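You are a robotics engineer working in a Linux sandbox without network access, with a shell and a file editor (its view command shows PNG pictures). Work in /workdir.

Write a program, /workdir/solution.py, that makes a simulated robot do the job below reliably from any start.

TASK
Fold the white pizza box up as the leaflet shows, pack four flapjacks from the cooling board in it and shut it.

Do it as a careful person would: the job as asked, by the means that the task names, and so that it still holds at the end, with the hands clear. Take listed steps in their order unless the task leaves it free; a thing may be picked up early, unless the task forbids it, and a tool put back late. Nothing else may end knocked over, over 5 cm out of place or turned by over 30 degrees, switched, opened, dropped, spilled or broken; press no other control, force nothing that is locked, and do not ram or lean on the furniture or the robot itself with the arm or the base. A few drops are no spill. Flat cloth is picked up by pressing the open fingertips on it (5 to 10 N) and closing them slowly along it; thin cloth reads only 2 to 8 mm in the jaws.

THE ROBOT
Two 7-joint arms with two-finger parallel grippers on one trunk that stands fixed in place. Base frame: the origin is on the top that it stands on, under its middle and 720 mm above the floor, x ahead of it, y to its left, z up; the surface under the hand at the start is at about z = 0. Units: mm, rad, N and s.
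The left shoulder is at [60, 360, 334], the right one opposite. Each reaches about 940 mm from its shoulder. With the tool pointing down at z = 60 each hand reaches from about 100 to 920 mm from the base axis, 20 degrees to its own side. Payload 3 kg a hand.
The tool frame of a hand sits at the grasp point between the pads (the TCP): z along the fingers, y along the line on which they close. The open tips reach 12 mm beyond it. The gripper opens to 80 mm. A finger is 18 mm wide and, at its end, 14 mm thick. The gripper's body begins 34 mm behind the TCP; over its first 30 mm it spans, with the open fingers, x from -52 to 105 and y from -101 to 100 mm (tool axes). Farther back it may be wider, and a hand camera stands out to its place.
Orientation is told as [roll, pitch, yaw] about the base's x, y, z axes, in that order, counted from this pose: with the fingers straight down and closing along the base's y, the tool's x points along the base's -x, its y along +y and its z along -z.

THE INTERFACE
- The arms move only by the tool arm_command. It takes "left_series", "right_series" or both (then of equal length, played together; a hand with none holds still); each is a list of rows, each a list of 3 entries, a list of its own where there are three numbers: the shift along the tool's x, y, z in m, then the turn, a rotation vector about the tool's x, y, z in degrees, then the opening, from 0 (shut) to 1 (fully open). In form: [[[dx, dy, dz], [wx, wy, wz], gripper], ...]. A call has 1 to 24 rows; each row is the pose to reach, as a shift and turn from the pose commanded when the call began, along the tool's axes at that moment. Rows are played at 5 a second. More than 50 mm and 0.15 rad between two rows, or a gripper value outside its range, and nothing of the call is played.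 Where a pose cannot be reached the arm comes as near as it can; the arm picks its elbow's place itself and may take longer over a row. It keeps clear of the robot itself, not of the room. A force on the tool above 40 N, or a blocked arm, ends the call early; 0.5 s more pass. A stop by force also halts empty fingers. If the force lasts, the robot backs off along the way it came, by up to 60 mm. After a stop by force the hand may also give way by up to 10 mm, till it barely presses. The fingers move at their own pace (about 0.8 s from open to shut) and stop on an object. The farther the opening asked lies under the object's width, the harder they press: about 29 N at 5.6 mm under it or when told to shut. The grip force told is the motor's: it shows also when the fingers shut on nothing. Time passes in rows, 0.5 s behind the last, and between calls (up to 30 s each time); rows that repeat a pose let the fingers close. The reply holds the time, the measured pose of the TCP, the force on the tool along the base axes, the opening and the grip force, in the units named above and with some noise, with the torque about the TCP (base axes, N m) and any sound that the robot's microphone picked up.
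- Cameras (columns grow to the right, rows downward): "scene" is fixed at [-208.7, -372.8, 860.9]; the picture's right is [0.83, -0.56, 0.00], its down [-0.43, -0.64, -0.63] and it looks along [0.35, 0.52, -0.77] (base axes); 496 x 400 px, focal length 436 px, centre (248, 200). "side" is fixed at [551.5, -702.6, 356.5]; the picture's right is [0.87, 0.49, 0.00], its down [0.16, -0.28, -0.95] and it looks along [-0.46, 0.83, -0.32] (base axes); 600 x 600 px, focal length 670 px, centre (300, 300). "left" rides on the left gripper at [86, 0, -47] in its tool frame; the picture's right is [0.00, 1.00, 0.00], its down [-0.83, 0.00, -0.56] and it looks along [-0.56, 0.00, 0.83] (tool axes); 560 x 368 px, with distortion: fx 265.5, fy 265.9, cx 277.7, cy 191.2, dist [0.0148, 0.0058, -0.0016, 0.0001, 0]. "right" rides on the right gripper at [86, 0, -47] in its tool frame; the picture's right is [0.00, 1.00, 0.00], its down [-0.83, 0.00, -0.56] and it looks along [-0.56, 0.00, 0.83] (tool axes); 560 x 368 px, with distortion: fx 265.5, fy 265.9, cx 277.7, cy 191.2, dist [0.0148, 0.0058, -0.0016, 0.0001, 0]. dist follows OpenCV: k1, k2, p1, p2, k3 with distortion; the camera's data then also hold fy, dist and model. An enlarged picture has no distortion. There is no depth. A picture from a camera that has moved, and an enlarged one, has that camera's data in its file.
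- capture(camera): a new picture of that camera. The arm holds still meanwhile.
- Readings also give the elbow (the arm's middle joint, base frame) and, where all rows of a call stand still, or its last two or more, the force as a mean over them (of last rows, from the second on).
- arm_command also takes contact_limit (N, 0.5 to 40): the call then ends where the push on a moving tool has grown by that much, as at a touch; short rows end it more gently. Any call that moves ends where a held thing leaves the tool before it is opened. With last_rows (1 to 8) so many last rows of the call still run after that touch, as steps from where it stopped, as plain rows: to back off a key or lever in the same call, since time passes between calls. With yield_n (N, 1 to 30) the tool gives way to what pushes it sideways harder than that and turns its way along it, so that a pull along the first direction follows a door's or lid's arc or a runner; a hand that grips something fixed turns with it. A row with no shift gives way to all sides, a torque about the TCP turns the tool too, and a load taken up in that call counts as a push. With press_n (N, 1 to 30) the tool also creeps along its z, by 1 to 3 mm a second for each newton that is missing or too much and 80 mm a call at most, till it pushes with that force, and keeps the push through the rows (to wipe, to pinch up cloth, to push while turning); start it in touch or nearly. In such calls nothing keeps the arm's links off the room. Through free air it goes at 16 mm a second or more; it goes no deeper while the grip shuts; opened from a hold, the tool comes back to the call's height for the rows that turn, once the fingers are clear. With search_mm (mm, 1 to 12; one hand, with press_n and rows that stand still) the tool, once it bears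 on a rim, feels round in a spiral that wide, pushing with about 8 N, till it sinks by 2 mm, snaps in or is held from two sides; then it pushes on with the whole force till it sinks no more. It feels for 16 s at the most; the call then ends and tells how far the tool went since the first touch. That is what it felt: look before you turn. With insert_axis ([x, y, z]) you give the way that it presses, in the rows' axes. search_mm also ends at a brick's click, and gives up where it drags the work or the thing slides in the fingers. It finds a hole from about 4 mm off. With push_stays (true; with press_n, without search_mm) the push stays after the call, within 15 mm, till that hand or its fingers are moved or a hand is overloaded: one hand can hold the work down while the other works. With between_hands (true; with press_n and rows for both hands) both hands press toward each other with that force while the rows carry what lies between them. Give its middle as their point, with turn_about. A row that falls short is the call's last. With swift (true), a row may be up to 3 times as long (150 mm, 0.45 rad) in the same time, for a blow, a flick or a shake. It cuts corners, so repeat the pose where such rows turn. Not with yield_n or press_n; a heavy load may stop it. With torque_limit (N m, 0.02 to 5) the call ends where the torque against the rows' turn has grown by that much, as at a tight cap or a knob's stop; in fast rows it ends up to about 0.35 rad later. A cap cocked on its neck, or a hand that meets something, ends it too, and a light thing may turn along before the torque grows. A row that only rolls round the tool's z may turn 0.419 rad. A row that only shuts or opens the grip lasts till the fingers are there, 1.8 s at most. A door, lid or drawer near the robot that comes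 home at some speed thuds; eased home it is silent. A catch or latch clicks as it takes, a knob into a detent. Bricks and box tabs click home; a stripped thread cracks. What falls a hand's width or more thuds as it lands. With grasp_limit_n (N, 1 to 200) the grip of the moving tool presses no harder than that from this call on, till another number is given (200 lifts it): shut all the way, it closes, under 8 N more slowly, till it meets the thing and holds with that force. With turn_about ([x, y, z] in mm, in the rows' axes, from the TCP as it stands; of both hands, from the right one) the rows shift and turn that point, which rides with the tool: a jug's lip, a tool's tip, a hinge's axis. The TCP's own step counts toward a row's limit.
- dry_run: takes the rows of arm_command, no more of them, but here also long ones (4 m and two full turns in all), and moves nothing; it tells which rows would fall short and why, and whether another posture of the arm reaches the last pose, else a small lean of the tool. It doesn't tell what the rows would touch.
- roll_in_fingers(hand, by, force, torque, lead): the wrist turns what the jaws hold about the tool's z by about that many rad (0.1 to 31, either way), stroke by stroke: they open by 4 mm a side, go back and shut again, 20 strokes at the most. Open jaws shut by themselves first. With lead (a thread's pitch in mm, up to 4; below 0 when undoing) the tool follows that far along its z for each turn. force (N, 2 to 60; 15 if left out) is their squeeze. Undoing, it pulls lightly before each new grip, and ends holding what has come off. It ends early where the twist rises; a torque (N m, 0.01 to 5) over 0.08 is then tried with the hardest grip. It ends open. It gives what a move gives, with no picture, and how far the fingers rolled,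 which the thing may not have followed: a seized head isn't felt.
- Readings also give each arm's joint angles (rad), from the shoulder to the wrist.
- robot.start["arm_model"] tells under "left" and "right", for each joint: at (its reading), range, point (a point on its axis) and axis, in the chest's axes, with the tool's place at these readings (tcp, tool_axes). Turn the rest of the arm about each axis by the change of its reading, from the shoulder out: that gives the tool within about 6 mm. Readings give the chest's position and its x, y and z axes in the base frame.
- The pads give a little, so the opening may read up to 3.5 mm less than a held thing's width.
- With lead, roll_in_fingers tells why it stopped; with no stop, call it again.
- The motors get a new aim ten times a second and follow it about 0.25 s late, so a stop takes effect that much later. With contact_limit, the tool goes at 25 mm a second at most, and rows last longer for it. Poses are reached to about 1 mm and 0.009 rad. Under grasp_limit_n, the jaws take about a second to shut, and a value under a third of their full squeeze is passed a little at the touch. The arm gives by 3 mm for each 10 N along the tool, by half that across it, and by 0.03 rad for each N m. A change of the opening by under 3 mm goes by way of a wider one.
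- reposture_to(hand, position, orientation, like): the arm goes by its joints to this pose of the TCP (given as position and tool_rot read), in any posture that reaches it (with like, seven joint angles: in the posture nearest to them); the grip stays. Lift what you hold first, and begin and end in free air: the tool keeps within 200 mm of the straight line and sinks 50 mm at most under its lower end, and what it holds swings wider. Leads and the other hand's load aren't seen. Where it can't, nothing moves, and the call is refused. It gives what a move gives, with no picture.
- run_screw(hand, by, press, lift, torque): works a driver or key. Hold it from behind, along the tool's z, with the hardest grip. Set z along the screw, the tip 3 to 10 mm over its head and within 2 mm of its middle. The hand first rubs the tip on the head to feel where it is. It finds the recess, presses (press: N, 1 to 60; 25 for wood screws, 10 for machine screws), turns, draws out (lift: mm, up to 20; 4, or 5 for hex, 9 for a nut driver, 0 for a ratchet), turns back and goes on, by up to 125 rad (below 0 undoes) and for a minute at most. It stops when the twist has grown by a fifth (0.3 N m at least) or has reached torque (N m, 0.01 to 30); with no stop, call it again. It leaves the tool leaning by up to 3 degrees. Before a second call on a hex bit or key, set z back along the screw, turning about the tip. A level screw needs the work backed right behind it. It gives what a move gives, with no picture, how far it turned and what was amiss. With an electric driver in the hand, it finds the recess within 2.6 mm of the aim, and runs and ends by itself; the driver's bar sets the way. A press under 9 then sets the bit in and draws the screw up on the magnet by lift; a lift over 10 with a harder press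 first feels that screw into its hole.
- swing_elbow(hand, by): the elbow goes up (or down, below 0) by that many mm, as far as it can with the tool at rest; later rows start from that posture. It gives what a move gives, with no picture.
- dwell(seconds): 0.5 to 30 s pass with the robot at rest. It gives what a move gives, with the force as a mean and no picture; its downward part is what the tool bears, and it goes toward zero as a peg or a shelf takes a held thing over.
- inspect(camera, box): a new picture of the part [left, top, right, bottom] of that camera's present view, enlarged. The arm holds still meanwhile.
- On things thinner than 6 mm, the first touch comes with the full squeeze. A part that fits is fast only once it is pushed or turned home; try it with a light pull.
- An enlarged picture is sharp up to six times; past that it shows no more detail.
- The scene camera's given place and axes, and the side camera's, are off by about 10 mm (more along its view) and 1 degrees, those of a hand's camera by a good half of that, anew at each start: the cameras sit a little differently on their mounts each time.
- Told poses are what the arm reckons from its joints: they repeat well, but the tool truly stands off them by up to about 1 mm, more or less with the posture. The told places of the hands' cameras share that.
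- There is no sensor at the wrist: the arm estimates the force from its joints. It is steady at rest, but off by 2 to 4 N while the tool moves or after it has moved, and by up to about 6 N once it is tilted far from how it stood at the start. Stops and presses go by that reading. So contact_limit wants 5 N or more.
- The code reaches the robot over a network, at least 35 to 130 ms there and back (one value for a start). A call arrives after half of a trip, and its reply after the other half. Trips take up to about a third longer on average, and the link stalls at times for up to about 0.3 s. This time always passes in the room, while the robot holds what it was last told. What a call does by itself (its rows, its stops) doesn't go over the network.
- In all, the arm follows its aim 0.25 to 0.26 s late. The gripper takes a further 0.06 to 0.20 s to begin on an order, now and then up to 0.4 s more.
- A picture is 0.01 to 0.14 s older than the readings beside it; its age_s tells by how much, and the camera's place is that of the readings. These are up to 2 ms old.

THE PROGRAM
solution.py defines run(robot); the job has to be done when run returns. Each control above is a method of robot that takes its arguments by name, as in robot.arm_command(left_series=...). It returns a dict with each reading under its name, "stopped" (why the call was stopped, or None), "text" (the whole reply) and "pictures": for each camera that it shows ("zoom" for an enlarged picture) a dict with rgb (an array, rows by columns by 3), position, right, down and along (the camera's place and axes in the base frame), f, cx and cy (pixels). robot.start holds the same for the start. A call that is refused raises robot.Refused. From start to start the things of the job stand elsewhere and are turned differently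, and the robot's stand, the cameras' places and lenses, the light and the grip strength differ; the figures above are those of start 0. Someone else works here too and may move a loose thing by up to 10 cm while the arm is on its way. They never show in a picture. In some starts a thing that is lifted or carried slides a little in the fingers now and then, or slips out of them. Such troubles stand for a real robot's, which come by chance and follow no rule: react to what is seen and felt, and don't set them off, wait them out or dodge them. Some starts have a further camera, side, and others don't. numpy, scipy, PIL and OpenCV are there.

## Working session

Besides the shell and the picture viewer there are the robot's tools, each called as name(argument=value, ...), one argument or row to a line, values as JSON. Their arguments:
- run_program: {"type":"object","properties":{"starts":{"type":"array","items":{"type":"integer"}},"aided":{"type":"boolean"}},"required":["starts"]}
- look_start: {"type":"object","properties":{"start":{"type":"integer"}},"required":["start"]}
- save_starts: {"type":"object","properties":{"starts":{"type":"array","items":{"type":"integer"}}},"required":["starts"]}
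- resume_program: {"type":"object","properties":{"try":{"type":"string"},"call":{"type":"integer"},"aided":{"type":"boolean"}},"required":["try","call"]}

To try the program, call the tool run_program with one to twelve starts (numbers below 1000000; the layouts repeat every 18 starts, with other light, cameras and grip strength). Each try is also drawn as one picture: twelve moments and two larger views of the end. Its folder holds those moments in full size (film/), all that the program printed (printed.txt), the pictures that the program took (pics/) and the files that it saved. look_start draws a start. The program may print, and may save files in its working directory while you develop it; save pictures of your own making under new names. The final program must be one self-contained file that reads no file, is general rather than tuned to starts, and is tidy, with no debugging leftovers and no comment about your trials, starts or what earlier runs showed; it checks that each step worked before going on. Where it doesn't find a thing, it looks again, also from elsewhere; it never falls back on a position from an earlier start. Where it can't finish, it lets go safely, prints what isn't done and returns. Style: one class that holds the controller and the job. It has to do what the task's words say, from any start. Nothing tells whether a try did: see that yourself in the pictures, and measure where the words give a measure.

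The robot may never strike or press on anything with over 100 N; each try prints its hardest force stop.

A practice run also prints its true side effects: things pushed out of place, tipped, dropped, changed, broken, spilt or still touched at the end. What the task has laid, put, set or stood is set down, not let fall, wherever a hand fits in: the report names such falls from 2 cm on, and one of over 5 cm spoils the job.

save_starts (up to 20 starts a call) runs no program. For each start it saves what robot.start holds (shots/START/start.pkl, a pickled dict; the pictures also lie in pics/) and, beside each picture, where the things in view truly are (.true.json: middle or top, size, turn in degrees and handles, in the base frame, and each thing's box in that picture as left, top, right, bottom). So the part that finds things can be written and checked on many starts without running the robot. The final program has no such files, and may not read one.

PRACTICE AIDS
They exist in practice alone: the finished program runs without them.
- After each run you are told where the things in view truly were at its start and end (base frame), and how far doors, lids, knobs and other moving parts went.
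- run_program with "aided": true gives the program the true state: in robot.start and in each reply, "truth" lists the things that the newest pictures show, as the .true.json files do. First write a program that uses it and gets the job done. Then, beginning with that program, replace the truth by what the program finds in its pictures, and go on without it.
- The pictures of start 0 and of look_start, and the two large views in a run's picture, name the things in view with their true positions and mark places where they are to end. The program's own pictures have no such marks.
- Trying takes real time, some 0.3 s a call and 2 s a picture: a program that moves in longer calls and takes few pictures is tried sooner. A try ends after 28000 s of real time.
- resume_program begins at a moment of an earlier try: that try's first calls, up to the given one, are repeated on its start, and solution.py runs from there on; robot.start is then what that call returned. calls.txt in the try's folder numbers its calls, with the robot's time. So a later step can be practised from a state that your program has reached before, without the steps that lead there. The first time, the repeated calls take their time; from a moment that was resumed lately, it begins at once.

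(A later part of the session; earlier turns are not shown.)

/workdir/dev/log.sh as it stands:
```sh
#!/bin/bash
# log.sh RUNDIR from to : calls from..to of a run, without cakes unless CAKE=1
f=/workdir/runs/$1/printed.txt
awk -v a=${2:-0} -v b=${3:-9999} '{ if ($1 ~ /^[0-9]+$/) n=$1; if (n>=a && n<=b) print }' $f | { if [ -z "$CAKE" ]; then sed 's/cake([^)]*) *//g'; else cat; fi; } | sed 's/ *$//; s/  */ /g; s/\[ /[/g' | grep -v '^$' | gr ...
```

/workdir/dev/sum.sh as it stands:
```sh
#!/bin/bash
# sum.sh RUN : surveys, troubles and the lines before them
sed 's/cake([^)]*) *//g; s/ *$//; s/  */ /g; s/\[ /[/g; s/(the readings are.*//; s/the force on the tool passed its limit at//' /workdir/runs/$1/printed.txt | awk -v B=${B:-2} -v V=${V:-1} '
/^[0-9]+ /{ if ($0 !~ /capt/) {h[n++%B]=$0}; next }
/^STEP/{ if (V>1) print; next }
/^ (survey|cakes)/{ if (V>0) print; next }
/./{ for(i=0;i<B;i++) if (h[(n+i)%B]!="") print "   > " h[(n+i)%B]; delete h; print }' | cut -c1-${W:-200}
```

run_program(
  starts=[18,19,20,21,22,23,24,25],
  aided=true,
)

```text
start 18: the program ran to its end; ended at 720 s after 319 calls; force stops 1, the hardest at 40 N; side effects: none; picture: runs/085_start18/film.png
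truly, at the start (base frame, mm): white pizza box middle [159.0, -129.0, 2.0], turned -95.0 degrees; flapjack middle [98.0, 226.0, 19.0], turned -84.0 degrees; white pizza box inside top [161.0, -129.0, 3.0], turned -95.0 degrees; flapjack middle [98.0, 134.0, 19.0], turned -87.0 degrees; flapjack middle [202.0, 134.0, 19.0], turned -83.0 degrees; flapjack middle [202.0, 226.0, 19.0], turned -91.0 degrees; leaflet middle [471.0, 299.0, 133.0], turned -87.0 degrees; light switch middle [739.0, 550.0, 430.0], turned to 8.0 degrees (shut -8.0, open 8.0); white pizza box lid flap middle [445.0, -156.0, 2.0], turned to 0.0 degrees (shut 90.0, open 0.0); white pizza box left lid wing middle [365.0, -62.0, 2.0], turned to 0.0 degrees (shut 90.0, open 0.0)
truly, at the end (base frame, mm): white pizza box middle [369.0, -172.0, 2.0], turned -91.0 degrees; flapjack middle [334.0, -199.0, 14.0], turned -90.0 degrees; white pizza box inside top [371.0, -172.0, 3.0], turned -91.0 degrees; flapjack middle [335.0, -145.0, 14.0], turned -91.0 degrees; flapjack middle [408.0, -149.0, 14.0], turned -92.0 degrees; white pizza box lid middle [376.0, -172.0, 38.0], turned to 93.9 degrees (shut 90.0, open 0.0); white pizza box left lid wing middle [375.0, -99.0, 24.0], turned to 86.8 degrees (shut 90.0, open 0.0); white pizza box wall top middle [291.0, -170.0, 40.0], turned to 83.6 degrees (shut 90.0, open 0.0); white pizza box left side middle [371.0, -95.0, 21.0], turned to 89.1 degrees (shut 90.0, open 0.0); white pizza box left back ear middle [449.0, -119.0, 21.0], turned to 89.2 degrees (shut 90.0, open 0.0); white pizza box back wall middle [452.0, -174.0, 21.0], turned to 87.0 degrees (shut 90.0, open 0.0); white pizza box lid flap middle [299.0, -170.0, 23.0], turned to 85.5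 degrees (shut 90.0, open 0.0); white pizza box inner wall middle [294.0, -170.0, 22.0], turned to 95.2 degrees (shut 90.0, open 0.0); white pizza box right lid wing middle [372.0, -245.0, 24.0], turned to 86.8 degrees (shut 90.0, open 0.0); white pizza box left front ear middle [292.0, -117.0, 21.0], turned to 89.5 degrees (shut 90.0, open 0.0); white pizza box front wall middle [287.0, -170.0, 21.0], turned to 89.2 degrees (shut 90.0, open 0.0)
truly, parts that move: light switch turns from -8 (shut) to 8 (open) degrees: 8 at the start, 8 to 8 on the way, 8 at the end; white pizza box lid flap turns from 90 (shut) to 0 (open) degrees: 0 at the start, -3.1 to 105 on the way, 85.5 at the end; white pizza box left lid wing turns from 90 (shut) to 0 (open) degrees: 0 at the start, 0 to 96.6 on the way, 86.8 at the end; white pizza box lid turns from 90 (shut) to 0 (open) degrees: 0 at the start, -0.5 to 93.9 on the way, 93.9 at the end; white pizza box left back ear turns from 90 (shut) to 0 (open) degrees: 0 at the start, -34 to 152.2 on the way, 89.2 at the end; white pizza box back wall turns from 90 (shut) to 0 (open) degrees: -0 at the start, -0.6 to 90.6 on the way, 87 at the end; white pizza box right lid wing turns from 90 (shut) to 0 (open) degrees: 0 at the start, -0.2 to 95.8 on the way, 86.8 at the end; white pizza box left side turns from 90 (shut) to 0 (open) degrees: 0 at the start, -0.1 to 147.7 on the way, 89.1 at the end

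start 19: the program ran to its end; ended at 505 s after 234 calls; force stops 3, the hardest at 40 N; side effects: none; picture: runs/085_start19/film.png
truly, at the start (base frame, mm): white pizza box middle [170.0, -124.0, 2.0], turned -86.0 degrees; flapjack middle [98.0, 134.0, 19.0], turned -87.0 degrees; white pizza box inside top [172.0, -124.0, 3.0], turned -86.0 degrees; flapjack middle [202.0, 134.0, 19.0], turned -83.0 degrees; flapjack middle [202.0, 226.0, 19.0], turned -91.0 degrees; flapjack middle [98.0, 226.0, 19.0], turned -84.0 degrees; leaflet middle [451.0, 296.0, 133.0], turned -85.0 degrees; white pizza box lid flap middle [457.0, -104.0, 2.0], turned to 0.0 degrees (shut 90.0, open 0.0); white pizza box left lid wing middle [363.0, -24.0, 2.0], turned to 0.0 degrees (shut 90.0, open 0.0); light switch middle [739.0, 550.0, 430.0], turned to 8.0 degrees (shut -8.0, open 8.0); white pizza box lid middle [366.0, -110.0, 2.0], turned to 0.0 degrees (shut 90.0, open 0.0); white pizza box left back ear middle [264.0, -22.0, 2.0], turned to 0.0 degrees (shut 90.0, open 0.0); white pizza box right lid wing middle [375.0, -196.0, 2.0], turned to 0.0 degrees (shut 90.0, open 0.0); white pizza box back wall middle [271.0, -117.0, 2.0], turned to -0.0 degrees (shut 90.0, open 0.0)
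truly, at the end (base frame, mm): white pizza box middle [331.0, -107.0, 2.0], turned -90.0 degrees; flapjack middle [296.0, -133.0, 14.0], turned -90.0 degrees; white pizza box inside top [333.0, -107.0, 3.0], turned -90.0 degrees; flapjack middle [158.0, 159.0, 19.0], turned -88.0 degrees; flapjack middle [98.0, 226.0, 19.0], turned -84.0 degrees; flapjack middle [99.0, 134.0, 18.0], turned -87.0 degrees; cooling board middle [150.0, 180.0, 4.0], turned -90.0 degrees; white pizza box left front ear middle [252.0, -54.0, 21.0], turned to 89.5 degrees (shut 90.0, open 0.0); light switch middle [739.0, 550.0, 430.0], turned to 8.0 degrees (shut -8.0, open 8.0); white pizza box left side middle [331.0, -31.0, 21.0], turned to 88.8 degrees (shut 90.0, open 0.0); white pizza box wall top middle [252.0, -108.0, 40.0], turned to 85.8 degrees (shut 90.0, open 0.0); white pizza box front wall middle [249.0, -108.0, 21.0], turned to 89.2 degrees (shut 90.0, open 0.0); white pizza box inner wall middle [256.0, -108.0, 21.0], turned to 93.1 degrees (shut 90.0, open 0.0); leaflet middle [451.0, 296.0, 133.0], turned -85.0 degrees; white pizza box left back ear middle [412.0, -52.0, 21.0], turned to 81.0 degrees (shut 90.0, open 0.0); white pizza box right front ear middle [253.0, -161.0, 21.0], turned to 89.5 degrees (shut 90.0, open 0.0)
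truly, parts that move: white pizza box lid flap turns from 90 (shut) to 0 (open) degrees: 0 at the start, -1.5 to 105.3 on the way, 60.7 at the end; white pizza box left lid wing turns from 90 (shut) to 0 (open) degrees: 0 at the start, -0.2 to 97.1 on the way, 56.5 at the end; light switch turns from -8 (shut) to 8 (open) degrees: 8 at the start, 8 to 8 on the way, 8 at the end; white pizza box lid turns from 90 (shut) to 0 (open) degrees: 0 at the start, -0.5 to 24.6 on the way, 9 at the end; white pizza box left back ear turns from 90 (shut) to 0 (open) degrees: 0 at the start, -35.5 to 151 on the way, 81 at the end; white pizza box right lid wing turns from 90 (shut) to 0 (open) degrees: 0 at the start, 0 to 95.5 on the way, 55.4 at the end; white pizza box back wall turns from 90 (shut) to 0 (open) degrees: -0 at the start, -0.7 to 44.7 on the way, 28 at the end; white pizza box right back ear turns from 90 (shut) to 0 (open) degrees: 0 at the start, -48.4 to 149.2 on the way, 81 at the end

start 20: the program ran to its end; ended at 50 s after 27 calls; force stops 0; side effects: none; picture: runs/085_start20/film.png
truly, at the start (base frame, mm): white pizza box middle [170.0, -125.0, 2.0], turned -99.0 degrees; flapjack middle [202.0, 226.0, 19.0], turned -91.0 degrees; white pizza box inside top [171.0, -126.0, 3.0], turned -99.0 degrees; flapjack middle [98.0, 226.0, 19.0], turned -84.0 degrees; flapjack middle [202.0, 134.0, 19.0], turned -83.0 degrees; flapjack middle [98.0, 134.0, 19.0], turned -87.0 degrees; leaflet middle [452.0, 299.0, 133.0], turned -88.0 degrees; white pizza box left lid wing middle [379.0, -70.0, 2.0], turned to 0.0 degrees (shut 90.0, open 0.0); white pizza box left back ear middle [283.0, -46.0, 2.0], turned to 0.0 degrees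 (shut 90.0, open 0.0); white pizza box lid flap middle [454.0, -169.0, 2.0], turned to 0.0 degrees (shut 90.0, open 0.0); white pizza box lid middle [364.0, -155.0, 2.0], turned to 0.0 degrees (shut 90.0, open 0.0); white pizza box back wall middle [269.0, -140.0, 2.0], turned to -0.0 degrees (shut 90.0, open 0.0); white pizza box left side middle [184.0, -31.0, 2.0], turned to 0.0 degrees (shut 90.0, open 0.0); white pizza box right lid wing middle [353.0, -241.0, 2.0], turned to 0.0 degrees (shut 90.0, open 0.0); cooling board middle [150.0, 180.0, 4.0], turned -90.0 degrees; white pizza box right back ear middle [254.0, -235.0, 2.0], turned to 0.0 degrees (shut 90.0, open 0.0)
truly, at the end (base frame, mm): white pizza box middle [321.0, -116.0, 2.0], turned -90.0 degrees; flapjack middle [202.0, 226.0, 19.0], turned -91.0 degrees; white pizza box inside top [323.0, -116.0, 3.0], turned -90.0 degrees; flapjack middle [98.0, 226.0, 19.0], turned -84.0 degrees; flapjack middle [202.0, 134.0, 19.0], turned -83.0 degrees; flapjack middle [98.0, 134.0, 19.0], turned -87.0 degrees; white pizza box right side middle [321.0, -212.0, 2.0], turned to 0.2 degrees (shut 90.0, open 0.0); white pizza box right back ear middle [421.0, -212.0, 2.0], turned to 0.1 degrees (shut 90.0, open 0.0); white pizza box back wall middle [422.0, -116.0, 2.0], turned to -0.0 degrees (shut 90.0, open 0.0); white pizza box right front ear middle [220.0, -211.0, 2.0], turned to 0.1 degrees (shut 90.0, open 0.0); white pizza box front wall middle [221.0, -116.0, 2.0], turned to 0.5 degrees (shut 90.0, open 0.0); white pizza box left side middle [322.0, -20.0, 2.0], turned to 0.3 degrees (shut 90.0, open 0.0); white pizza box wall top middle [198.0, -116.0, 2.0], turned to -0.0 degrees (shut 90.0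, open 0.0); white pizza box left back ear middle [422.0, -21.0, 2.0], turned to 0.2 degrees (shut 90.0, open 0.0); white pizza box inner wall middle [176.0, -116.0, 2.0], turned to -0.0 degrees (shut 90.0, open 0.0); white pizza box right lid wing middle [520.0, -203.0, 2.0], turned to 0.0 degrees (shut 90.0, open 0.0)
truly, parts that move: white pizza box left lid wing turns from 90 (shut) to 0 (open) degrees: 0 at the start, 0 to 0 on the way, 0 at the end; white pizza box left back ear turns from 90 (shut) to 0 (open) degrees: 0 at the start, 0 to 0.2 on the way, 0.2 at the end; white pizza box lid flap turns from 90 (shut) to 0 (open) degrees: 0 at the start, 0 to 0 on the way, 0 at the end; white pizza box lid turns from 90 (shut) to 0 (open) degrees: 0 at the start, 0 to 0 on the way, 0 at the end; white pizza box back wall turns from 90 (shut) to 0 (open) degrees: -0 at the start, -0 to -0 on the way, -0 at the end; white pizza box left side turns from 90 (shut) to 0 (open) degrees: 0 at the start, 0 to 0.3 on the way, 0.3 at the end; white pizza box right lid wing turns from 90 (shut) to 0 (open) degrees: 0 at the start, 0 to 0 on the way, 0 at the end; white pizza box right back ear turns from 90 (shut) to 0 (open) degrees: 0 at the start, 0 to 0.1 on the way, 0.1 at the end

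start 21: the program ran to its end; ended at 266 s after 110 calls; force stops 1, the hardest at 40 N; side effects: bake box is still touched; bake box front is still touched; bake box inner is still touched; picture: runs/085_start21/film.png
truly, at the start (base frame, mm): white pizza box middle [136.0, -126.0, 2.0], turned -88.0 degrees; flapjack middle [48.0, 226.0, 19.0], turned -84.0 degrees; white pizza box inside top [137.0, -126.0, 3.0], turned -88.0 degrees; flapjack middle [152.0, 134.0, 19.0], turned -83.0 degrees; flapjack middle [48.0, 134.0, 19.0], turned -87.0 degrees; flapjack middle [152.0, 226.0, 19.0], turned -91.0 degrees; leaflet middle [400.0, 313.0, 133.0], turned -87.0 degrees; white pizza box lid flap middle [423.0, -118.0, 2.0], turned to 0.0 degrees (shut 90.0, open 0.0); white pizza box left lid wing middle [332.0, -34.0, 2.0], turned to 0.0 degrees (shut 90.0, open 0.0)
truly, at the end (base frame, mm): white pizza box middle [324.0, -117.0, 2.0], turned -89.0 degrees; flapjack middle [48.0, 226.0, 19.0], turned -84.0 degrees; white pizza box inside top [325.0, -117.0, 3.0], turned -89.0 degrees; flapjack middle [152.0, 134.0, 19.0], turned -83.0 degrees; flapjack middle [48.0, 134.0, 19.0], turned -87.0 degrees; flapjack middle [152.0, 226.0, 19.0], turned -91.0 degrees; white pizza box left front ear middle [245.0, -64.0, 21.0], turned to 89.5 degrees (shut 90.0, open 0.0); white pizza box inner wall middle [249.0, -117.0, 23.0], turned to 107.2 degrees (shut 90.0, open 0.0); white pizza box front wall middle [242.0, -117.0, 21.0], turned to 89.9 degrees (shut 90.0, open 0.0); white pizza box wall top middle [245.0, -117.0, 41.0], turned to 69.7 degrees (shut 90.0, open 0.0); white pizza box back wall middle [424.0, -116.0, 2.0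], turned to 0.1 degrees (shut 90.0, open 0.0); white pizza box right back ear middle [406.0, -171.0, 20.0], turned to 79.3 degrees (shut 90.0, open 0.0); white pizza box left back ear middle [404.0, -61.0, 21.0], turned to 82.8 degrees (shut 90.0, open 0.0); white pizza box left side middle [323.0, -40.0, 21.0], turned to 88.9 degrees (shut 90.0, open 0.0); white pizza box right side middle [324.0, -193.0, 21.0], turned to 90.2 degrees (shut 90.0, open 0.0); white pizza box right front ear middle [246.0, -170.0, 20.0], turned to 89.5 degrees (shut 90.0, open 0.0)
truly, parts that move: white pizza box lid flap turns from 90 (shut) to 0 (open) degrees: 0 at the start, 0 to 0 on the way, 0 at the end; white pizza box left lid wing turns from 90 (shut) to 0 (open) degrees: 0 at the start, 0 to 0.1 on the way, 0.1 at the end; white pizza box lid turns from 90 (shut) to 0 (open) degrees: 0 at the start, -0.2 to 0.2 on the way, -0.1 at the end; white pizza box back wall turns from 90 (shut) to 0 (open) degrees: -0 at the start, -0.7 to 0.5 on the way, 0.1 at the end; white pizza box left back ear turns from 90 (shut) to 0 (open) degrees: 0 at the start, -32.1 to 153.7 on the way, 82.8 at the end; white pizza box right lid wing turns from 90 (shut) to 0 (open) degrees: 0 at the start, 0 to 0.1 on the way, 0.1 at the end; white pizza box right back ear turns from 90 (shut) to 0 (open) degrees: 0 at the start, -61.4 to 147.9 on the way, 79.3 at the end; white pizza box left side turns from 90 (shut) to 0 (open) degrees: 0 at the start, -0.1 to 147.2 on the way, 88.9 at the end

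start 22: the program ran to its end; ended at 690 s after 318 calls; force stops 0; side effects: none; picture: runs/085_start22/film.png
truly, at the start (base frame, mm): white pizza box middle [168.0, -124.0, 2.0], turned -93.0 degrees; flapjack middle [202.0, 226.0, 19.0], turned -91.0 degrees; white pizza box inside top [170.0, -124.0, 3.0], turned -93.0 degrees; flapjack middle [98.0, 226.0, 19.0], turned -84.0 degrees; flapjack middle [98.0, 134.0, 19.0], turned -87.0 degrees; flapjack middle [202.0, 134.0, 19.0], turned -83.0 degrees; leaflet middle [447.0, 292.0, 133.0], turned -91.0 degrees; white pizza box lid flap middle [455.0, -137.0, 2.0], turned to 0.0 degrees (shut 90.0, open 0.0); white pizza box left lid wing middle [371.0, -47.0, 2.0], turned to 0.0 degrees (shut 90.0, open 0.0); white pizza box lid middle [364.0, -133.0, 2.0], turned to 0.0 degrees (shut 90.0, open 0.0); white pizza box right lid wing middle [363.0, -219.0, 2.0], turned to 0.0 degrees (shut 90.0, open 0.0); white pizza box left back ear middle [272.0, -33.0, 2.0], turned to 0.0 degrees (shut 90.0, open 0.0); white pizza box back wall middle [269.0, -129.0, 2.0], turned to -0.0 degrees (shut 90.0, open 0.0); white pizza box right back ear middle [264.0, -224.0, 2.0], turned to 0.0 degrees (shut 90.0, open 0.0)
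truly, at the end (base frame, mm): white pizza box middle [368.0, -171.0, 2.0], turned -92.0 degrees; flapjack middle [331.0, -197.0, 14.0], turned -91.0 degrees; white pizza box inside top [369.0, -171.0, 3.0], turned -92.0 degrees; flapjack middle [332.0, -145.0, 14.0], turned -91.0 degrees; flapjack middle [405.0, -199.0, 14.0], turned -92.0 degrees; flapjack middle [407.0, -148.0, 14.0], turned -92.0 degrees; white pizza box lid middle [375.0, -171.0, 38.0], turned to 94.2 degrees (shut 90.0, open 0.0); white pizza box left lid wing middle [375.0, -98.0, 24.0], turned to 86.8 degrees (shut 90.0, open 0.0); white pizza box wall top middle [289.0, -168.0, 40.0], turned to 84.1 degrees (shut 90.0, open 0.0); white pizza box left side middle [371.0, -94.0, 21.0], turned to 89.1 degrees (shut 90.0, open 0.0); white pizza box left back ear middle [448.0, -119.0, 21.0], turned to 89.2 degrees (shut 90.0, open 0.0); white pizza box back wall middle [450.0, -174.0, 21.0], turned to 86.7 degrees (shut 90.0, open 0.0); white pizza box lid flap middle [298.0, -168.0, 22.0], turned to 85.1 degrees (shut 90.0, open 0.0); white pizza box inner wall middle [293.0, -168.0, 22.0], turned to 94.8 degrees (shut 90.0, open 0.0); white pizza box right lid wing middle [370.0, -244.0, 24.0], turned to 86.8 degrees (shut 90.0, open 0.0); white pizza box left front ear middle [291.0, -115.0, 21.0], turned to 89.5 degrees (shut 90.0, open 0.0)
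truly, parts that move: white pizza box lid flap turns from 90 (shut) to 0 (open) degrees: 0 at the start, 0 to 105.3 on the way, 85.1 at the end; white pizza box left lid wing turns from 90 (shut) to 0 (open) degrees: 0 at the start, 0 to 96.7 on the way, 86.8 at the end; white pizza box lid turns from 90 (shut) to 0 (open) degrees: 0 at the start, -0.5 to 94.2 on the way, 94.2 at the end; white pizza box right lid wing turns from 90 (shut) to 0 (open) degrees: 0 at the start, -0.5 to 96 on the way, 86.8 at the end; white pizza box left back ear turns from 90 (shut) to 0 (open) degrees: 0 at the start, -38.1 to 153.3 on the way, 89.2 at the end; white pizza box back wall turns from 90 (shut) to 0 (open) degrees: -0 at the start, -0.5 to 90.6 on the way, 86.7 at the end; white pizza box right back ear turns from 90 (shut) to 0 (open) degrees: 0 at the start, -49.2 to 148.2 on the way, 89.2 at the end; white pizza box left side turns from 90 (shut) to 0 (open) degrees: 0 at the start, -0.1 to 148.6 on the way, 89.1 at the end

start 23: the program ran to its end; ended at 52 s after 27 calls; force stops 0; side effects: none; picture: runs/085_start23/film.png
truly, at the start (base frame, mm): white pizza box middle [179.0, -124.0, 2.0], turned -95.0 degrees; flapjack middle [202.0, 226.0, 19.0], turned -91.0 degrees; white pizza box inside top [181.0, -124.0, 3.0], turned -95.0 degrees; flapjack middle [98.0, 226.0, 19.0], turned -84.0 degrees; flapjack middle [202.0, 134.0, 19.0], turned -83.0 degrees; flapjack middle [98.0, 134.0, 19.0], turned -87.0 degrees; leaflet middle [469.0, 302.0, 133.0], turned -81.0 degrees; light switch middle [739.0, 550.0, 430.0], turned to 8.0 degrees (shut -8.0, open 8.0); white pizza box lid flap middle [465.0, -148.0, 2.0], turned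 to 0.0 degrees (shut 90.0, open 0.0); white pizza box left lid wing middle [385.0, -55.0, 2.0], turned to 0.0 degrees (shut 90.0, open 0.0); white pizza box lid middle [375.0, -140.0, 2.0], turned to 0.0 degrees (shut 90.0, open 0.0); white pizza box left back ear middle [287.0, -37.0, 2.0], turned to 0.0 degrees (shut 90.0, open 0.0); white pizza box right lid wing middle [370.0, -227.0, 2.0], turned to 0.0 degrees (shut 90.0, open 0.0); white pizza box back wall middle [279.0, -132.0, 2.0], turned to -0.0 degrees (shut 90.0, open 0.0)
truly, at the end (base frame, mm): white pizza box middle [322.0, -116.0, 2.0], turned -90.0 degrees; flapjack middle [202.0, 226.0, 19.0], turned -91.0 degrees; white pizza box inside top [323.0, -116.0, 3.0], turned -90.0 degrees; flapjack middle [98.0, 226.0, 19.0], turned -84.0 degrees; flapjack middle [202.0, 134.0, 19.0], turned -83.0 degrees; flapjack middle [98.0, 134.0, 19.0], turned -87.0 degrees; white pizza box right side middle [321.0, -212.0, 2.0], turned to 0.2 degrees (shut 90.0, open 0.0); white pizza box right back ear middle [421.0, -211.0, 2.0], turned to 0.1 degrees (shut 90.0, open 0.0); white pizza box back wall middle [422.0, -116.0, 2.0], turned to -0.0 degrees (shut 90.0, open 0.0); white pizza box right front ear middle [220.0, -211.0, 2.0], turned to 0.1 degrees (shut 90.0, open 0.0); white pizza box front wall middle [221.0, -116.0, 2.0], turned to 0.2 degrees (shut 90.0, open 0.0); white pizza box left side middle [322.0, -20.0, 2.0], turned to 0.1 degrees (shut 90.0, open 0.0); white pizza box wall top middle [198.0, -116.0, 2.0], turned to -0.0 degrees (shut 90.0, open 0.0); white pizza box left back ear middle [422.0, -21.0, 2.0], turned to 0.2 degrees (shut 90.0, open 0.0); white pizza box inner wall middle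 [176.0, -116.0, 2.0], turned to -0.0 degrees (shut 90.0, open 0.0); white pizza box right lid wing middle [520.0, -203.0, 2.0], turned to 0.0 degrees (shut 90.0, open 0.0)
truly, parts that move: light switch turns from -8 (shut) to 8 (open) degrees: 8 at the start, 8 to 8 on the way, 8 at the end; white pizza box lid flap turns from 90 (shut) to 0 (open) degrees: 0 at the start, 0 to 0 on the way, 0 at the end; white pizza box left lid wing turns from 90 (shut) to 0 (open) degrees: 0 at the start, 0 to 0 on the way, 0 at the end; white pizza box lid turns from 90 (shut) to 0 (open) degrees: 0 at the start, 0 to 0 on the way, 0 at the end; white pizza box left back ear turns from 90 (shut) to 0 (open) degrees: 0 at the start, 0 to 0.2 on the way, 0.2 at the end; white pizza box right lid wing turns from 90 (shut) to 0 (open) degrees: 0 at the start, 0 to 0 on the way, 0 at the end; white pizza box back wall turns from 90 (shut) to 0 (open) degrees: -0 at the start, -0 to -0 on the way, -0 at the end; white pizza box left side turns from 90 (shut) to 0 (open) degrees: 0 at the start, 0 to 0.1 on the way, 0.1 at the end

start 24: the program ran to its end; ended at 667 s after 304 calls; force stops 0; side effects: none; picture: runs/085_start24/film.png
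truly, at the start (base frame, mm): white pizza box middle [168.0, -112.0, 2.0], turned -92.0 degrees; flapjack middle [98.0, 226.0, 19.0], turned -84.0 degrees; white pizza box inside top [170.0, -113.0, 3.0], turned -92.0 degrees; flapjack middle [202.0, 134.0, 19.0], turned -83.0 degrees; flapjack middle [202.0, 226.0, 19.0], turned -91.0 degrees; flapjack middle [98.0, 134.0, 19.0], turned -87.0 degrees; leaflet middle [468.0, 291.0, 133.0], turned -98.0 degrees; light switch middle [739.0, 550.0, 430.0], turned to 8.0 degrees (shut -8.0, open 8.0); white pizza box left lid wing middle [370.0, -33.0, 2.0], turned to 0.0 degrees (shut 90.0, open 0.0); white pizza box lid flap middle [456.0, -122.0, 2.0], turned to 0.0 degrees (shut 90.0, open 0.0); white pizza box lid middle [365.0, -119.0, 2.0], turned to 0.0 degrees (shut 90.0, open 0.0)
truly, at the end (base frame, mm): white pizza box middle [366.0, -170.0, 2.0], turned -89.0 degrees; flapjack middle [327.0, -197.0, 14.0], turned -89.0 degrees; white pizza box inside top [368.0, -170.0, 3.0], turned -89.0 degrees; flapjack middle [329.0, -144.0, 14.0], turned -89.0 degrees; flapjack middle [403.0, -146.0, 14.0], turned -90.0 degrees; white pizza box lid middle [372.0, -170.0, 38.0], turned to 93.1 degrees (shut 90.0, open 0.0); white pizza box left lid wing middle [369.0, -98.0, 24.0], turned to 86.8 degrees (shut 90.0, open 0.0); white pizza box wall top middle [287.0, -171.0, 40.0], turned to 82.7 degrees (shut 90.0, open 0.0); white pizza box left side middle [365.0, -94.0, 21.0], turned to 89.0 degrees (shut 90.0, open 0.0); white pizza box left back ear middle [444.0, -115.0, 21.0], turned to 89.3 degrees (shut 90.0, open 0.0); white pizza box back wall middle [448.0, -170.0, 21.0], turned to 87.9 degrees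 (shut 90.0, open 0.0); white pizza box lid flap middle [295.0, -171.0, 22.0], turned to 86.5 degrees (shut 90.0, open 0.0); white pizza box inner wall middle [291.0, -171.0, 22.0], turned to 96.1 degrees (shut 90.0, open 0.0); white pizza box right lid wing middle [371.0, -243.0, 24.0], turned to 86.8 degrees (shut 90.0, open 0.0); white pizza box left front ear middle [287.0, -118.0, 21.0], turned to 89.5 degrees (shut 90.0, open 0.0); white pizza box front wall middle [284.0, -171.0, 21.0], turned to 89.2 degrees (shut 90.0, open 0.0)
truly, parts that move: light switch turns from -8 (shut) to 8 (open) degrees: 8 at the start, 8 to 8 on the way, 8 at the end; white pizza box left lid wing turns from 90 (shut) to 0 (open) degrees: 0 at the start, -0.1 to 96.5 on the way, 86.8 at the end; white pizza box lid flap turns from 90 (shut) to 0 (open) degrees: 0 at the start, -2.9 to 105.3 on the way, 86.5 at the end; white pizza box lid turns from 90 (shut) to 0 (open) degrees: 0 at the start, -0.5 to 93.1 on the way, 93.1 at the end; white pizza box back wall turns from 90 (shut) to 0 (open) degrees: -0 at the start, -0.7 to 90.6 on the way, 87.9 at the end; white pizza box left back ear turns from 90 (shut) to 0 (open) degrees: 0 at the start, -27.9 to 155 on the way, 89.3 at the end; white pizza box right lid wing turns from 90 (shut) to 0 (open) degrees: 0 at the start, -0.3 to 95.5 on the way, 86.8 at the end; white pizza box right back ear turns from 90 (shut) to 0 (open) degrees: 0 at the start, -57.9 to 149.5 on the way, 89.3 at the end

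start 25: the program ran to its end; ended at 720 s after 330 calls; force stops 1, the hardest at 45 N; side effects: none; picture: runs/085_start25/film.png
truly, at the start (base frame, mm): white pizza box middle [180.0, -126.0, 2.0], turned -82.0 degrees; flapjack middle [98.0, 226.0, 19.0], turned -84.0 degrees; white pizza box inside top [182.0, -126.0, 3.0], turned -82.0 degrees; flapjack middle [202.0, 226.0, 19.0], turned -91.0 degrees; flapjack middle [202.0, 134.0, 19.0], turned -83.0 degrees; flapjack middle [98.0, 134.0, 19.0], turned -87.0 degrees; leaflet middle [441.0, 305.0, 133.0], turned -93.0 degrees; white pizza box lid flap middle [465.0, -88.0, 2.0], turned to 0.0 degrees (shut 90.0, open 0.0); white pizza box left lid wing middle [366.0, -14.0, 2.0], turned to 0.0 degrees (shut 90.0, open 0.0); light switch middle [739.0, 550.0, 430.0], turned to 8.0 degrees (shut -8.0, open 8.0); white pizza box lid middle [375.0, -100.0, 2.0], turned to 0.0 degrees (shut 90.0, open 0.0); white pizza box right lid wing middle [389.0, -185.0, 2.0], turned to 0.0 degrees (shut 90.0, open 0.0); white pizza box left back ear middle [267.0, -18.0, 2.0], turned to 0.0 degrees (shut 90.0, open 0.0); white pizza box back wall middle [280.0, -113.0, 2.0], turned to -0.0 degrees (shut 90.0, open 0.0); white pizza box right back ear middle [292.0, -207.0, 2.0], turned to 0.0 degrees (shut 90.0, open 0.0); white pizza box left side middle [168.0, -31.0, 2.0], turned to 0.0 degrees (shut 90.0, open 0.0)
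truly, at the end (base frame, mm): white pizza box middle [318.0, -167.0, 2.0], turned -78.0 degrees; flapjack middle [286.0, -204.0, 14.0], turned -77.0 degrees; white pizza box inside top [319.0, -166.0, 3.0], turned -78.0 degrees; flapjack middle [275.0, -150.0, 14.0], turned -75.0 degrees; flapjack middle [360.0, -183.0, 14.0], turned -78.0 degrees; flapjack middle [349.0, -134.0, 14.0], turned -77.0 degrees; white pizza box lid middle [325.0, -165.0, 37.0], turned to 94.8 degrees (shut 90.0, open 0.0); white pizza box left lid wing middle [307.0, -95.0, 23.0], turned to 86.9 degrees (shut 90.0, open 0.0); white pizza box wall top middle [241.0, -183.0, 39.0], turned to 93.1 degrees (shut 90.0, open 0.0); white pizza box left side middle [302.0, -92.0, 21.0], turned to 89.3 degrees (shut 90.0, open 0.0); white pizza box left back ear middle [383.0, -97.0, 21.0], turned to 89.2 degrees (shut 90.0, open 0.0); white pizza box back wall middle [398.0, -149.0, 21.0], turned to 86.8 degrees (shut 90.0, open 0.0); white pizza box lid flap middle [249.0, -181.0, 21.0], turned to 84.5 degrees (shut 90.0, open 0.0); white pizza box inner wall middle [245.0, -182.0, 20.0], turned to 85.9 degrees (shut 90.0, open 0.0); white pizza box right lid wing middle [338.0, -237.0, 23.0], turned to 86.9 degrees (shut 90.0, open 0.0); white pizza box left front ear middle [230.0, -131.0, 21.0], turned to 89.5 degrees (shut 90.0, open 0.0)
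truly, parts that move: white pizza box lid flap turns from 90 (shut) to 0 (open) degrees: 0 at the start, 0 to 105.1 on the way, 84.5 at the end; white pizza box left lid wing turns from 90 (shut) to 0 (open) degrees: 0 at the start, -0.4 to 96.4 on the way, 86.9 at the end; light switch turns from -8 (shut) to 8 (open) degrees: 8 at the start, 8 to 8 on the way, 8 at the end; white pizza box lid turns from 90 (shut) to 0 (open) degrees: 0 at the start, -0.5 to 94.8 on the way, 94.8 at the end; white pizza box right lid wing turns from 90 (shut) to 0 (open) degrees: 0 at the start, -0.3 to 96 on the way, 86.9 at the end; white pizza box left back ear turns from 90 (shut) to 0 (open) degrees: 0 at the start, -40 to 153.6 on the way, 89.2 at the end; white pizza box back wall turns from 90 (shut) to 0 (open) degrees: -0 at the start, -0.7 to 90.6 on the way, 86.8 at the end; white pizza box right back ear turns from 90 (shut) to 0 (open) degrees: 0 at the start, -56.7 to 149.3 on the way, 89.2 at the end
```

```bash
cd /workdir/dev; for s in 18 19 20 21 22 23 24 25; do echo "== $s"; V=0 ./sum.sh 085_start$s; done
```

```text
== 18
   > 44 fold_over t103 R[49.5 -125.9 12.6] F[1 -1 1] w0.0
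   > 45 fold_over t104 R[50.3 -125.2 12.5] F[0 -1 0] w0.0 stopped in row 5 (right hand):  40 N 
fold the right side up: the right hand was held up: stopped in row 5 (right hand):  40 N 
== 19
   > 173 pick repo t419 R[-106.2 178.1 119.8] F[0 -1 0] w80.1
   > 174 pick t420 R[-128.2 242.2 69.9] F[0 -1 0] w80.1
pack the first flapjack: the flapjack is no longer where it was seen
   > 206 pick t468 R[-170.5 267.2 69.6] F[0 0 -1] w79.6
   > 208 pick t470 R[-171.3 267.3 40.3] F[-1 0 2] w79.9 stopped in row 4 (right hand):  40 N 
pack the second flapjack: the right hand was held up: stopped in row 4 (right hand):  40 N 
   > 218 pick t484 R[-170. 267.1 69.8] F[0 0 0] w77.9
   > 220 pick t485 R[-170.4 267.4 40.5] F[1 -1 0] w77.9 stopped in row 4 (right hand):  40 N 
pack the second flapjack: the right hand was held up: stopped in row 4 (right hand):  40 N 
   > 230 pick t498 R[-170.9 267. 70. ] F[1 0 0] w77.9
   > 232 pick t500 R[-170.1 267.1 40.8] F[-1 0 1] w77.9 stopped in row 4 (right hand):  40 N 
pack the second flapjack: the right hand was held up: stopped in row 4 (right hand):  40 N 
   > 233 back_off t503 R[-170. 267.1 100.1] F[0 0 -2] w59.8
   > 234 back_off t504 L[172.8 726.3 441.1] F[1 -2 1] w24.2
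Not done: pack the second flapjack; pack the third flapjack; pack the fourth flapjack; lift the lid; lower the lid with its wings inside; tuck the flap in and shut the lid
== 20
   > 17 fold_left_s repo t35 R[119.7 -50. 140.2] F[1 -1 0] w80.1
   > 18 hold t37 R[22.3 -49.8 89.9] F[1 0 0] w63.9
fold the left side up: it found no way there; nothing moved
   > 20 back_off t42 L[-71.6 246.5 269.9] F[0 0 -1] w80.1
   > 21 survey t42 R[21.9 -49.9 99.9] F[1 0 -1] w63.9 right hand OOR: row 1 (row 1: the arm would meet the robot's body; short by 40.0 mm and 0.0 rad)
fold the left side up: the right hand was held up: out of reach
   > 23 back_off t46 L[-71.5 246.6 279.9] F[1 -1 0] w80.1
   > 24 survey t47 R[21.9 -49.9 99.8] F[0 0 0] w80.1 right hand OOR: row 1 (row 1: the arm would meet the robot's body; short by 20.0 mm and 0.0 rad)
fold the left side up: the right hand was held up: out of reach
   > 25 back_off t48 R[21.9 -49.9 99.8] F[0 0 0] w80.1 right hand OOR: row 6 (row 6: the arm would meet the robot's body; short by 10.0 mm and 0.0 rad)
   > 26 back_off t50 L[-71.8 246.7 290.4] F[2 -2 0] w80.1
Not done: fold the left side up; fold the right side up; turn the ears in; roll the front wall and click its tabs; stand the lid up; turn the right wing in; turn the left wing in; turn the flap in; se
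== 21
   > 108 roll_front t263 L[-76.1 43.7 26.5] F[7 0 1] w15.8 iw=88 wt=79
   > 109 roll_front t264 L[-76.3 43.7 26.5] F[7 0 1] w15.6 iw=89
roll the front wall and click its tabs: the left hand doesn't hold the rolled wall: its jaws read 15.6 mm
   > 110 back_off t266 R[56.5 -10.9 17.2] F[0 0 3] w63.6 fw=91 iw=105 ls=89 wt=69 stopped in row 6 (right hand):  40 N 
Traceback (most recent call last):
 File "solution.py", line 407, in pinch
 self.check_grip(hand, what, least, most)
 ~~~~~~~~~~~~~~~^^^^^^^^^^^^^^^^^^^^^^^^^
 File "solution.py", line 411, in check_grip
 raise Trouble(f"the {hand} hand doesn't hold {what}: its jaws read {self.width(hand)} mm")
<run_path>.Trouble: the left hand doesn't hold the rolled wall: its jaws read 15.6 mm
During handling of the above exception, another exception occurred:
Traceback (most recent call last):
 File "solution.py", line 1288, in play
 if not k or o or n<=k or sys._getframe(1).f_code.co_name not in s.slow: return super().play(may_stop,**o)
 ~~~~~~~~~~~~^^^^^^^^^^^^^^
 File "solution.py", line 358, in play
 raise Trouble(f"the {' and '.join(parts)} hand was held up: {stop}")
<run_path>.Trouble: the right hand was held up: stopped in row 6 (right hand):  40 N 
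== 22
   > 12 draw_blank t23 R[30.2 0. 120.1] F[-2 0 -1] w80.0 head pan, tilt: [0.264, 1.19]
   > 13 survey t26 R[9.6 25.1 204.6] F[0 0 0] w80.0 head pan, tilt: [0.264, 1.19]
lay the blank out: it found no way there; nothing moved
== 23
   > 17 fold_left_s repo t36 R[119.6 -50.3 139.5] F[-1 0 2] w80.1
   > 18 hold t38 R[21.7 -49.8 90.1] F[-2 1 2] w64.0
fold the left side up: it found no way there; nothing moved
   > 20 back_off t43 L[-71.6 246. 270. ] F[-1 0 0] w80.1
   > 21 survey t44 R[21.7 -50.1 99.9] F[0 1 1] w64.0 right hand OOR: row 1 (row 1: the arm would meet the robot's body; short by 40.0 mm and 0.0 rad)
fold the left side up: the right hand was held up: out of reach
   > 23 back_off t47 L[-71.6 246. 280.4] F[0 0 -2] w80.1
   > 24 survey t48 R[21.7 -50.1 99.9] F[0 1 1] w80.1 right hand OOR: row 1 (row 1: the arm would meet the robot's body; short by 40.0 mm and 0.0 rad)
fold the left side up: the right hand was held up: out of reach
   > 25 back_off t50 R[21.7 -50.1 99.9] F[0 1 1] w80.1 right hand OOR: row 6 (row 6: the arm would meet the robot's body; short by 10.0 mm and 0.0 rad)
   > 26 back_off t52 L[-71.7 245.9 290.1] F[-1 0 0] w80.1
Not done: fold the left side up; fold the right side up; turn the ears in; roll the front wall and click its tabs; stand the lid up; turn the right wing in; turn the left wing in; turn the flap in; se
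== 24
== 25
   > 213 pick repo t478 R[-103.3 180.6 119.8] F[2 -3 1] w80.1
   > 214 pick t480 R[-231.1 256.6 69.8] F[3 -3 1] w80.1
pack the third flapjack: the flapjack is no longer where it was seen
   > 307 tuck_flap t661 L[-60.6 29.1 82.9] F[-7 0 13] w0.0 bw=85 iw=91 l=84 lbe=89 lf=84 rbe=89 wt=88
   > 308 tuck_flap t662 L[-60.6 28.8 82.7] F[0 2 3] w0.0 iw=86 wt=93 stopped in row 7 (left hand):  45 N 
tuck the flap in and shut the lid: the left hand was held up: stopped in row 7 (left hand):  45 N 
```

```bash
cd /workdir/dev; cat hj.py; for s in 18 20 22 23; do echo == $s; python3 hj.py 085_start$s right 1 3 5 7 9 10 11 12 13 14 16 17 18 19 20 21; done; ./log.sh 085_start22 11 32 | cut -c1-150
```

```text
import sys,pickle,numpy as np
np.set_printoptions(precision=2,suppress=True,linewidth=200)
h=pickle.load(open(f'/workdir/runs/{sys.argv[1]}/hist.pkl','rb')); k=sys.argv[2]
for n in sys.argv[3:]:
    r=h[int(n)-1]
    if k+'_position' in r: print(n,r['clock'],np.array(r[k+'_position']),np.array(r[k+'_ft_force']),np.array(r[k+'_joint angles']))
== 18
1 4.4 [339.5 -79.7 240.4] [ 0.4 -1.1 -0.1] [ 0.65 -0.11  0.22  2.41 -0.2   1.23 -0.43]
3 7.5 [ 321.9 -140.   200. ] [ 0.9 -1.9 -0.3] [ 0.46 -0.1   0.07  2.55  0.37  1.24  0.4 ]
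5 9.8 [ 100.1 -121.7   75.4] [-0.8 -0.1  0.4] [ 0.8  -0.04  0.38  2.98  1.05  0.71  0.29]
7 11.2 [  80.6 -121.1   20.6] [-0.1 -1.1  0.4] [0.89 0.24 0.37 2.9  1.3  0.53 0.06]
9 18.5 [ 215.8 -109.    15.8] [-6.4 -0.9 10.6] [0.77 0.33 0.08 2.68 0.72 0.68 0.19]
10 21.1 [ 247.3 -112.5   15.6] [-1.6 -3.7  5.1] [0.74 0.36 0.04 2.63 0.63 0.72 0.18]
11 23.1 [ 349.9 -112.   120.2] [-0.5 -2.2  0.3] [ 0.66  0.19 -0.08  2.42  0.38  1.09  0.3 ]
12 26.5 [330.1 -86.9 204.8] [ 0.6 -0.7  1.5] [ 0.78 -0.14  0.1   2.56 -0.25  1.01 -0.54]
13 30.7 [330.1 -87.  205.3] [-0.8 -0.8  0.5] [-1.11  0.33  2.    2.53 -0.56  1.13 -0.28]
16 35.5 [ 441.7 -165.4  139.5] [-0.2 -0.5  0.5] [-1.07  0.4   1.45  2.59 -0.72  0.63 -0.58]
17 37.8 [ 344.3 -165.1   90.1] [0.5 0.3 0.8] [-1.18  0.64  1.32  2.82 -1.32  0.43 -0.19]
18 38.9 [ 344.4 -165.2   79.5] [-0.9  1.   0.9] [-1.01  0.48  1.19  2.83 -1.2   0.25 -0.25]
19 41.1 [ 344.4 -164.9   16.7] [-0.3 -0.1  5. ] [-0.64  0.64  0.77  2.67 -1.68  0.22  0.13]
20 42.8 [ 344.4 -164.8   16.2] [ 1.3 -4.4 27.1] [-0.63  0.64  0.76  2.67 -1.68  0.22  0.14]
21 44.6 [ 344.4 -164.8   16.3] [ 1.6 -3.7 25.4] [-0.63  0.64  0.76  2.67 -1.68  0.22  0.14]
== 20
1 3.8 [339.8 -80.1 240.1] [ 1.1 -3.1  1.2] [ 0.78 -0.11  0.1   2.41 -0.21  1.23 -0.41]
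3 6.8 [ 329.8 -151.6  200.1] [ 2.  -1.2  0.3] [ 0.55 -0.11 -0.07  2.56  0.37  1.23  0.42]
5 9.0 [ 111.6 -115.4   74.7] [ 2.  -2.8  0.9] [ 0.9  -0.03  0.24  2.96  1.06  0.7   0.3 ]
7 10.3 [  91.4 -113.8   20.8] [ 1.7 -0.9  0.4] [1.02 0.24 0.22 2.88 1.32 0.56 0.07]
9 13.0 [  92.1 -112.8   18.2] [ 1.9 -1.   1.4] [1.02 0.25 0.21 2.87 1.33 0.57 0.06]
10 18.3 [ 230.9 -107.3   15.7] [-3.9 -0.8  8.7] [ 0.88  0.35 -0.05  2.64  0.73  0.73  0.16]
11 20.5 [ 247.3 -111.8   15.6] [ 1.2 -3.5  5. ] [ 0.86  0.36 -0.07  2.62  0.68  0.74  0.14]
12 22.4 [ 349.9 -112.4  120. ] [ 1.  -2.1  1.4] [ 0.78  0.2  -0.2   2.42  0.4   1.09  0.28]
13 25.8 [330.  -87.2 204.7] [ 2.  -3.5  0.2] [ 0.89 -0.14 -0.01  2.56 -0.26  1.01 -0.53]
14 29.9 [330.3 -86.7 204.5] [ 1.1 -0.8 -1.4] [-1.11  0.32  1.99  2.53 -0.56  1.12 -0.29]
16 34.0 [ 441.5 -166.1  140.2] [ 1.4 -0.9  0.3] [-1.09  0.4   1.46  2.59 -0.73  0.63 -0.59]
17 34.8 [ 441.5 -166.1  140.2] [ 1.4 -1.   0. ] [-1.09  0.4   1.46  2.59 -0.73  0.63 -0.59]
18 37.2 [ 344.1 -166.1   89.9] [ 0.8 -0.4  0. ] [-1.23  0.78  1.35  2.81 -1.41  0.56 -0.16]
19 39.7 [ 343.9 -166.4   99.7] [ 0.6 -0.4 -0.6] [-1.36  1.27  1.41  2.82 -1.59  1.03 -0.14]
20 41.5 [ 343.7 -166.2   99.8] [ 0.7 -0.2 -0.7] [-1.36  1.27  1.41  2.82 -1.59  1.03 -0.14]
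21 42.3 [ 343.7 -166.2   99.9] [ 0.7 -0.2 -0.7] [-1.36  1.27  1.41  2.82 -1.59  1.03 -0.14]
== 22
1 3.8 [339.7 -80.  240.5] [-0.4 -1.5  0.9] [ 0.7  -0.11  0.17  2.4  -0.21  1.24 -0.41]
3 6.8 [ 339.9 -123.3  199.9] [-1.6 -1.   1. ] [ 0.52 -0.03  0.03  2.46  0.34  1.26  0.4 ]
5 9.0 [ 106.7 -121.    75.2] [-0.7 -0.3  0.1] [ 0.82 -0.03  0.33  2.96  0.96  0.72  0.29]
7 10.3 [  86.8 -120.    20.6] [-0.7 -1.7  0.2] [0.92 0.24 0.32 2.89 1.21 0.55 0.08]
9 13.4 [  87.6 -119.9   18.4] [-0.4 -2.   0.6] [0.92 0.26 0.32 2.88 1.22 0.54 0.07]
10 18.8 [ 223.6 -107.6   15.9] [-5.  -0.9  6.7] [0.79 0.34 0.05 2.67 0.7  0.7  0.18]
11 21.1 [ 246.8 -112.    15.9] [-0.7 -2.4  4.1] [0.76 0.36 0.02 2.62 0.64 0.73 0.17]
12 22.9 [ 350.2 -112.   120.1] [-1.7 -0.1 -1.2] [ 0.68  0.19 -0.1   2.42  0.38  1.09  0.3 ]
13 26.2 [329.6 -86.9 204.6] [-0.5  0.5 -0.2] [ 0.8  -0.14  0.08  2.56 -0.25  1.01 -0.53]
14 28.1 [329.6 -86.4 214.5] [-0.5  0.2 -0.5] [ 0.8  -0.16  0.08  2.55 -0.24  1.04 -0.54]
16 35.0 [339.8 -79.9 240.3] [-1.  -0.2 -0.4] [ 0.81 -0.11  0.06  2.41 -0.22  1.23 -0.41]
18 37.7 [ 490.9 -112.1  200.5] [-1.6 -1.   0.1] [ 0.61  0.35 -0.19  1.93  0.3   1.45  0.28]
20 39.8 [ 260.9 -113.7   75.2] [-0.5 -0.3 -0.3] [ 0.74  0.17 -0.02  2.65  0.52  0.88  0.27]
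== 23
1 4.0 [339.9 -80.  240. ] [-1.   1.   1.4] [ 0.7  -0.11  0.17  2.41 -0.2   1.23 -0.42]
3 7.2 [ 347.4 -134.7  199.5] [-2.1  1.9  0.8] [ 0.5  -0.04  0.01  2.46  0.35  1.25  0.4 ]
5 9.4 [ 117.9 -116.6   75.1] [-1.3  0.4  0.9] [ 0.8  -0.02  0.31  2.95  0.97  0.71  0.3 ]
7 10.9 [  99.4 -117.3   21.7] [-0.8  1.9 -0.5] [0.9  0.24 0.29 2.88 1.19 0.56 0.09]
9 13.8 [  99.6 -116.2   18.5] [-1.5  0.8 -0.1] [0.9  0.26 0.3  2.88 1.21 0.54 0.08]
10 19.3 [ 239.1 -105.9   16.2] [-1.7  2.1  4.4] [0.78 0.35 0.03 2.63 0.67 0.72 0.18]
11 21.3 [ 246.8 -112.5   16.2] [-1.  -0.8  4.2] [0.77 0.36 0.02 2.63 0.64 0.72 0.17]
12 23.3 [ 349.2 -112.1  121.4] [-1.1  1.   0.4] [ 0.68  0.19 -0.11  2.43  0.38  1.09  0.3 ]
13 26.7 [329.  -86.4 206.2] [-0.5  0.7  0.8] [ 0.8  -0.15  0.08  2.56 -0.25  1.01 -0.53]
14 30.8 [329.6 -87.  205. ] [0.4 0.8 1.1] [-1.11  0.33  2.    2.53 -0.56  1.13 -0.28]
16 34.8 [ 440.8 -166.1  139.5] [-0.3  0.3  2. ] [-1.08  0.4   1.46  2.6  -0.72  0.63 -0.58]
17 35.6 [ 440.8 -166.2  139.5] [-0.5  0.3  1.9] [-1.08  0.4   1.46  2.6  -0.72  0.63 -0.58]
18 38.1 [ 342.9 -165.5   90.1] [-2.   1.4  1.7] [-1.22  0.78  1.35  2.82 -1.42  0.55 -0.15]
19 40.9 [ 342.9 -165.8  100. ] [0.1 1.1 1.1] [-1.38  1.4   1.41  2.82 -1.65  1.15 -0.14]
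20 42.8 [ 343.  -165.8   99.9] [0.3 0.7 0.9] [-1.38  1.4   1.41  2.82 -1.65  1.15 -0.14]
21 43.6 [ 342.9 -165.8   99.9] [-0.1  0.7  0.9] [-1.38  1.4   1.41  2.82 -1.65  1.15 -0.14]
11 draw_blank t21 R[-73.2 0. 15.9] F[-1 -2 4] w79.7 BOX(321,-114,2 y0 t0) head pan, tilt: [0.264, 1.19]
12 draw_blank t23 R[30.2 0. 120.1] F[-2 0 -1] w80.0 head pan, tilt: [0.264, 1.19]
13 survey t26 R[9.6 25.1 204.6] F[0 0 0] w80.0 head pan, tilt: [0.264, 1.19]
lay the blank out: it found no way there; nothing moved
14 back_off t28 R[9.6 25.6 214.5] F[0 0 0] w80.0 head pan, tilt: [0.264, 1.19]
15 back_off t30 L[168.8 497.9 316.3] F[0 2 0] w80.0 head pan, tilt: [0.264, 1.19]
16 find_blank t35 R[19.8 32.1 240.3] F[-1 0 0] w80.0 head pan, tilt: [0.264, 1.19]
18 find_blank t38 R[170.3 1.4 200.5] F[-2 -1 0] w80.0 head pan, tilt: [0.264, 1.19]
20 find_blank t40 R[-60.2 0.2 75.2] F[-1 0 0] w80.0 head pan, tilt: [0.264, 1.19]
22 draw_blank t41 R[-80.5 0.2 21.3] F[-1 -1 0] w80.0 head pan, tilt: [0.264, 1.19]
23 draw_blank t42 R[-80. 0.5 21.1] F[-2 -1 0] w80.0 head pan, tilt: [0.264, 1.19]
24 draw_blank t44 R[-80.3 0.4 18.3] F[-2 -1 1] w80.0 head pan, tilt: [0.264, 1.19] / TOUCH5
25 draw_blank t47 R[-71.6 -0.2 17. ] F[-1 -4 8] w79.7 BOX(325,-114,2 y-1 t0) head pan, tilt: [0.264, 1.19]
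26 draw_blank t49 R[29.7 -0.1 120.6] F[-3 -1 0] w80.0 head pan, tilt: [0.264, 1.19]
27 survey t52 R[9.9 25. 205.2] F[0 -1 0] w80.0 head pan, tilt: [0.264, 1.19]
28 survey repo t56 R[9.5 25. 204.8] F[-1 1 -1] w80.0 head pan, tilt: [0.264, 1.19]
 survey at [323.4 -114.3 -0.7] moved [3.4 -2.3 -0.7] share 0.96 err [-0.6 -0.3 -0.1]
STEP 1 fold the left side up after call 29
30 fold_left_s t60 L[-77.3 243.8 259.6] F[0 0 2] w80.0 R[119.6 -50. 139.4] F[-1 0 0] w80.0 head pan, tilt: [0.264, 1.19]
31 fold_left_s repo t60 R[119.7 -49.9 140.3] F[-1 0 0] w80.0 head pan, tilt: [0.264, 1.19]
32 hold t63 R[21.9 -49.5 89.9] F[0 0 1] w64.5 head pan, tilt: [0.264, 1.19]
```

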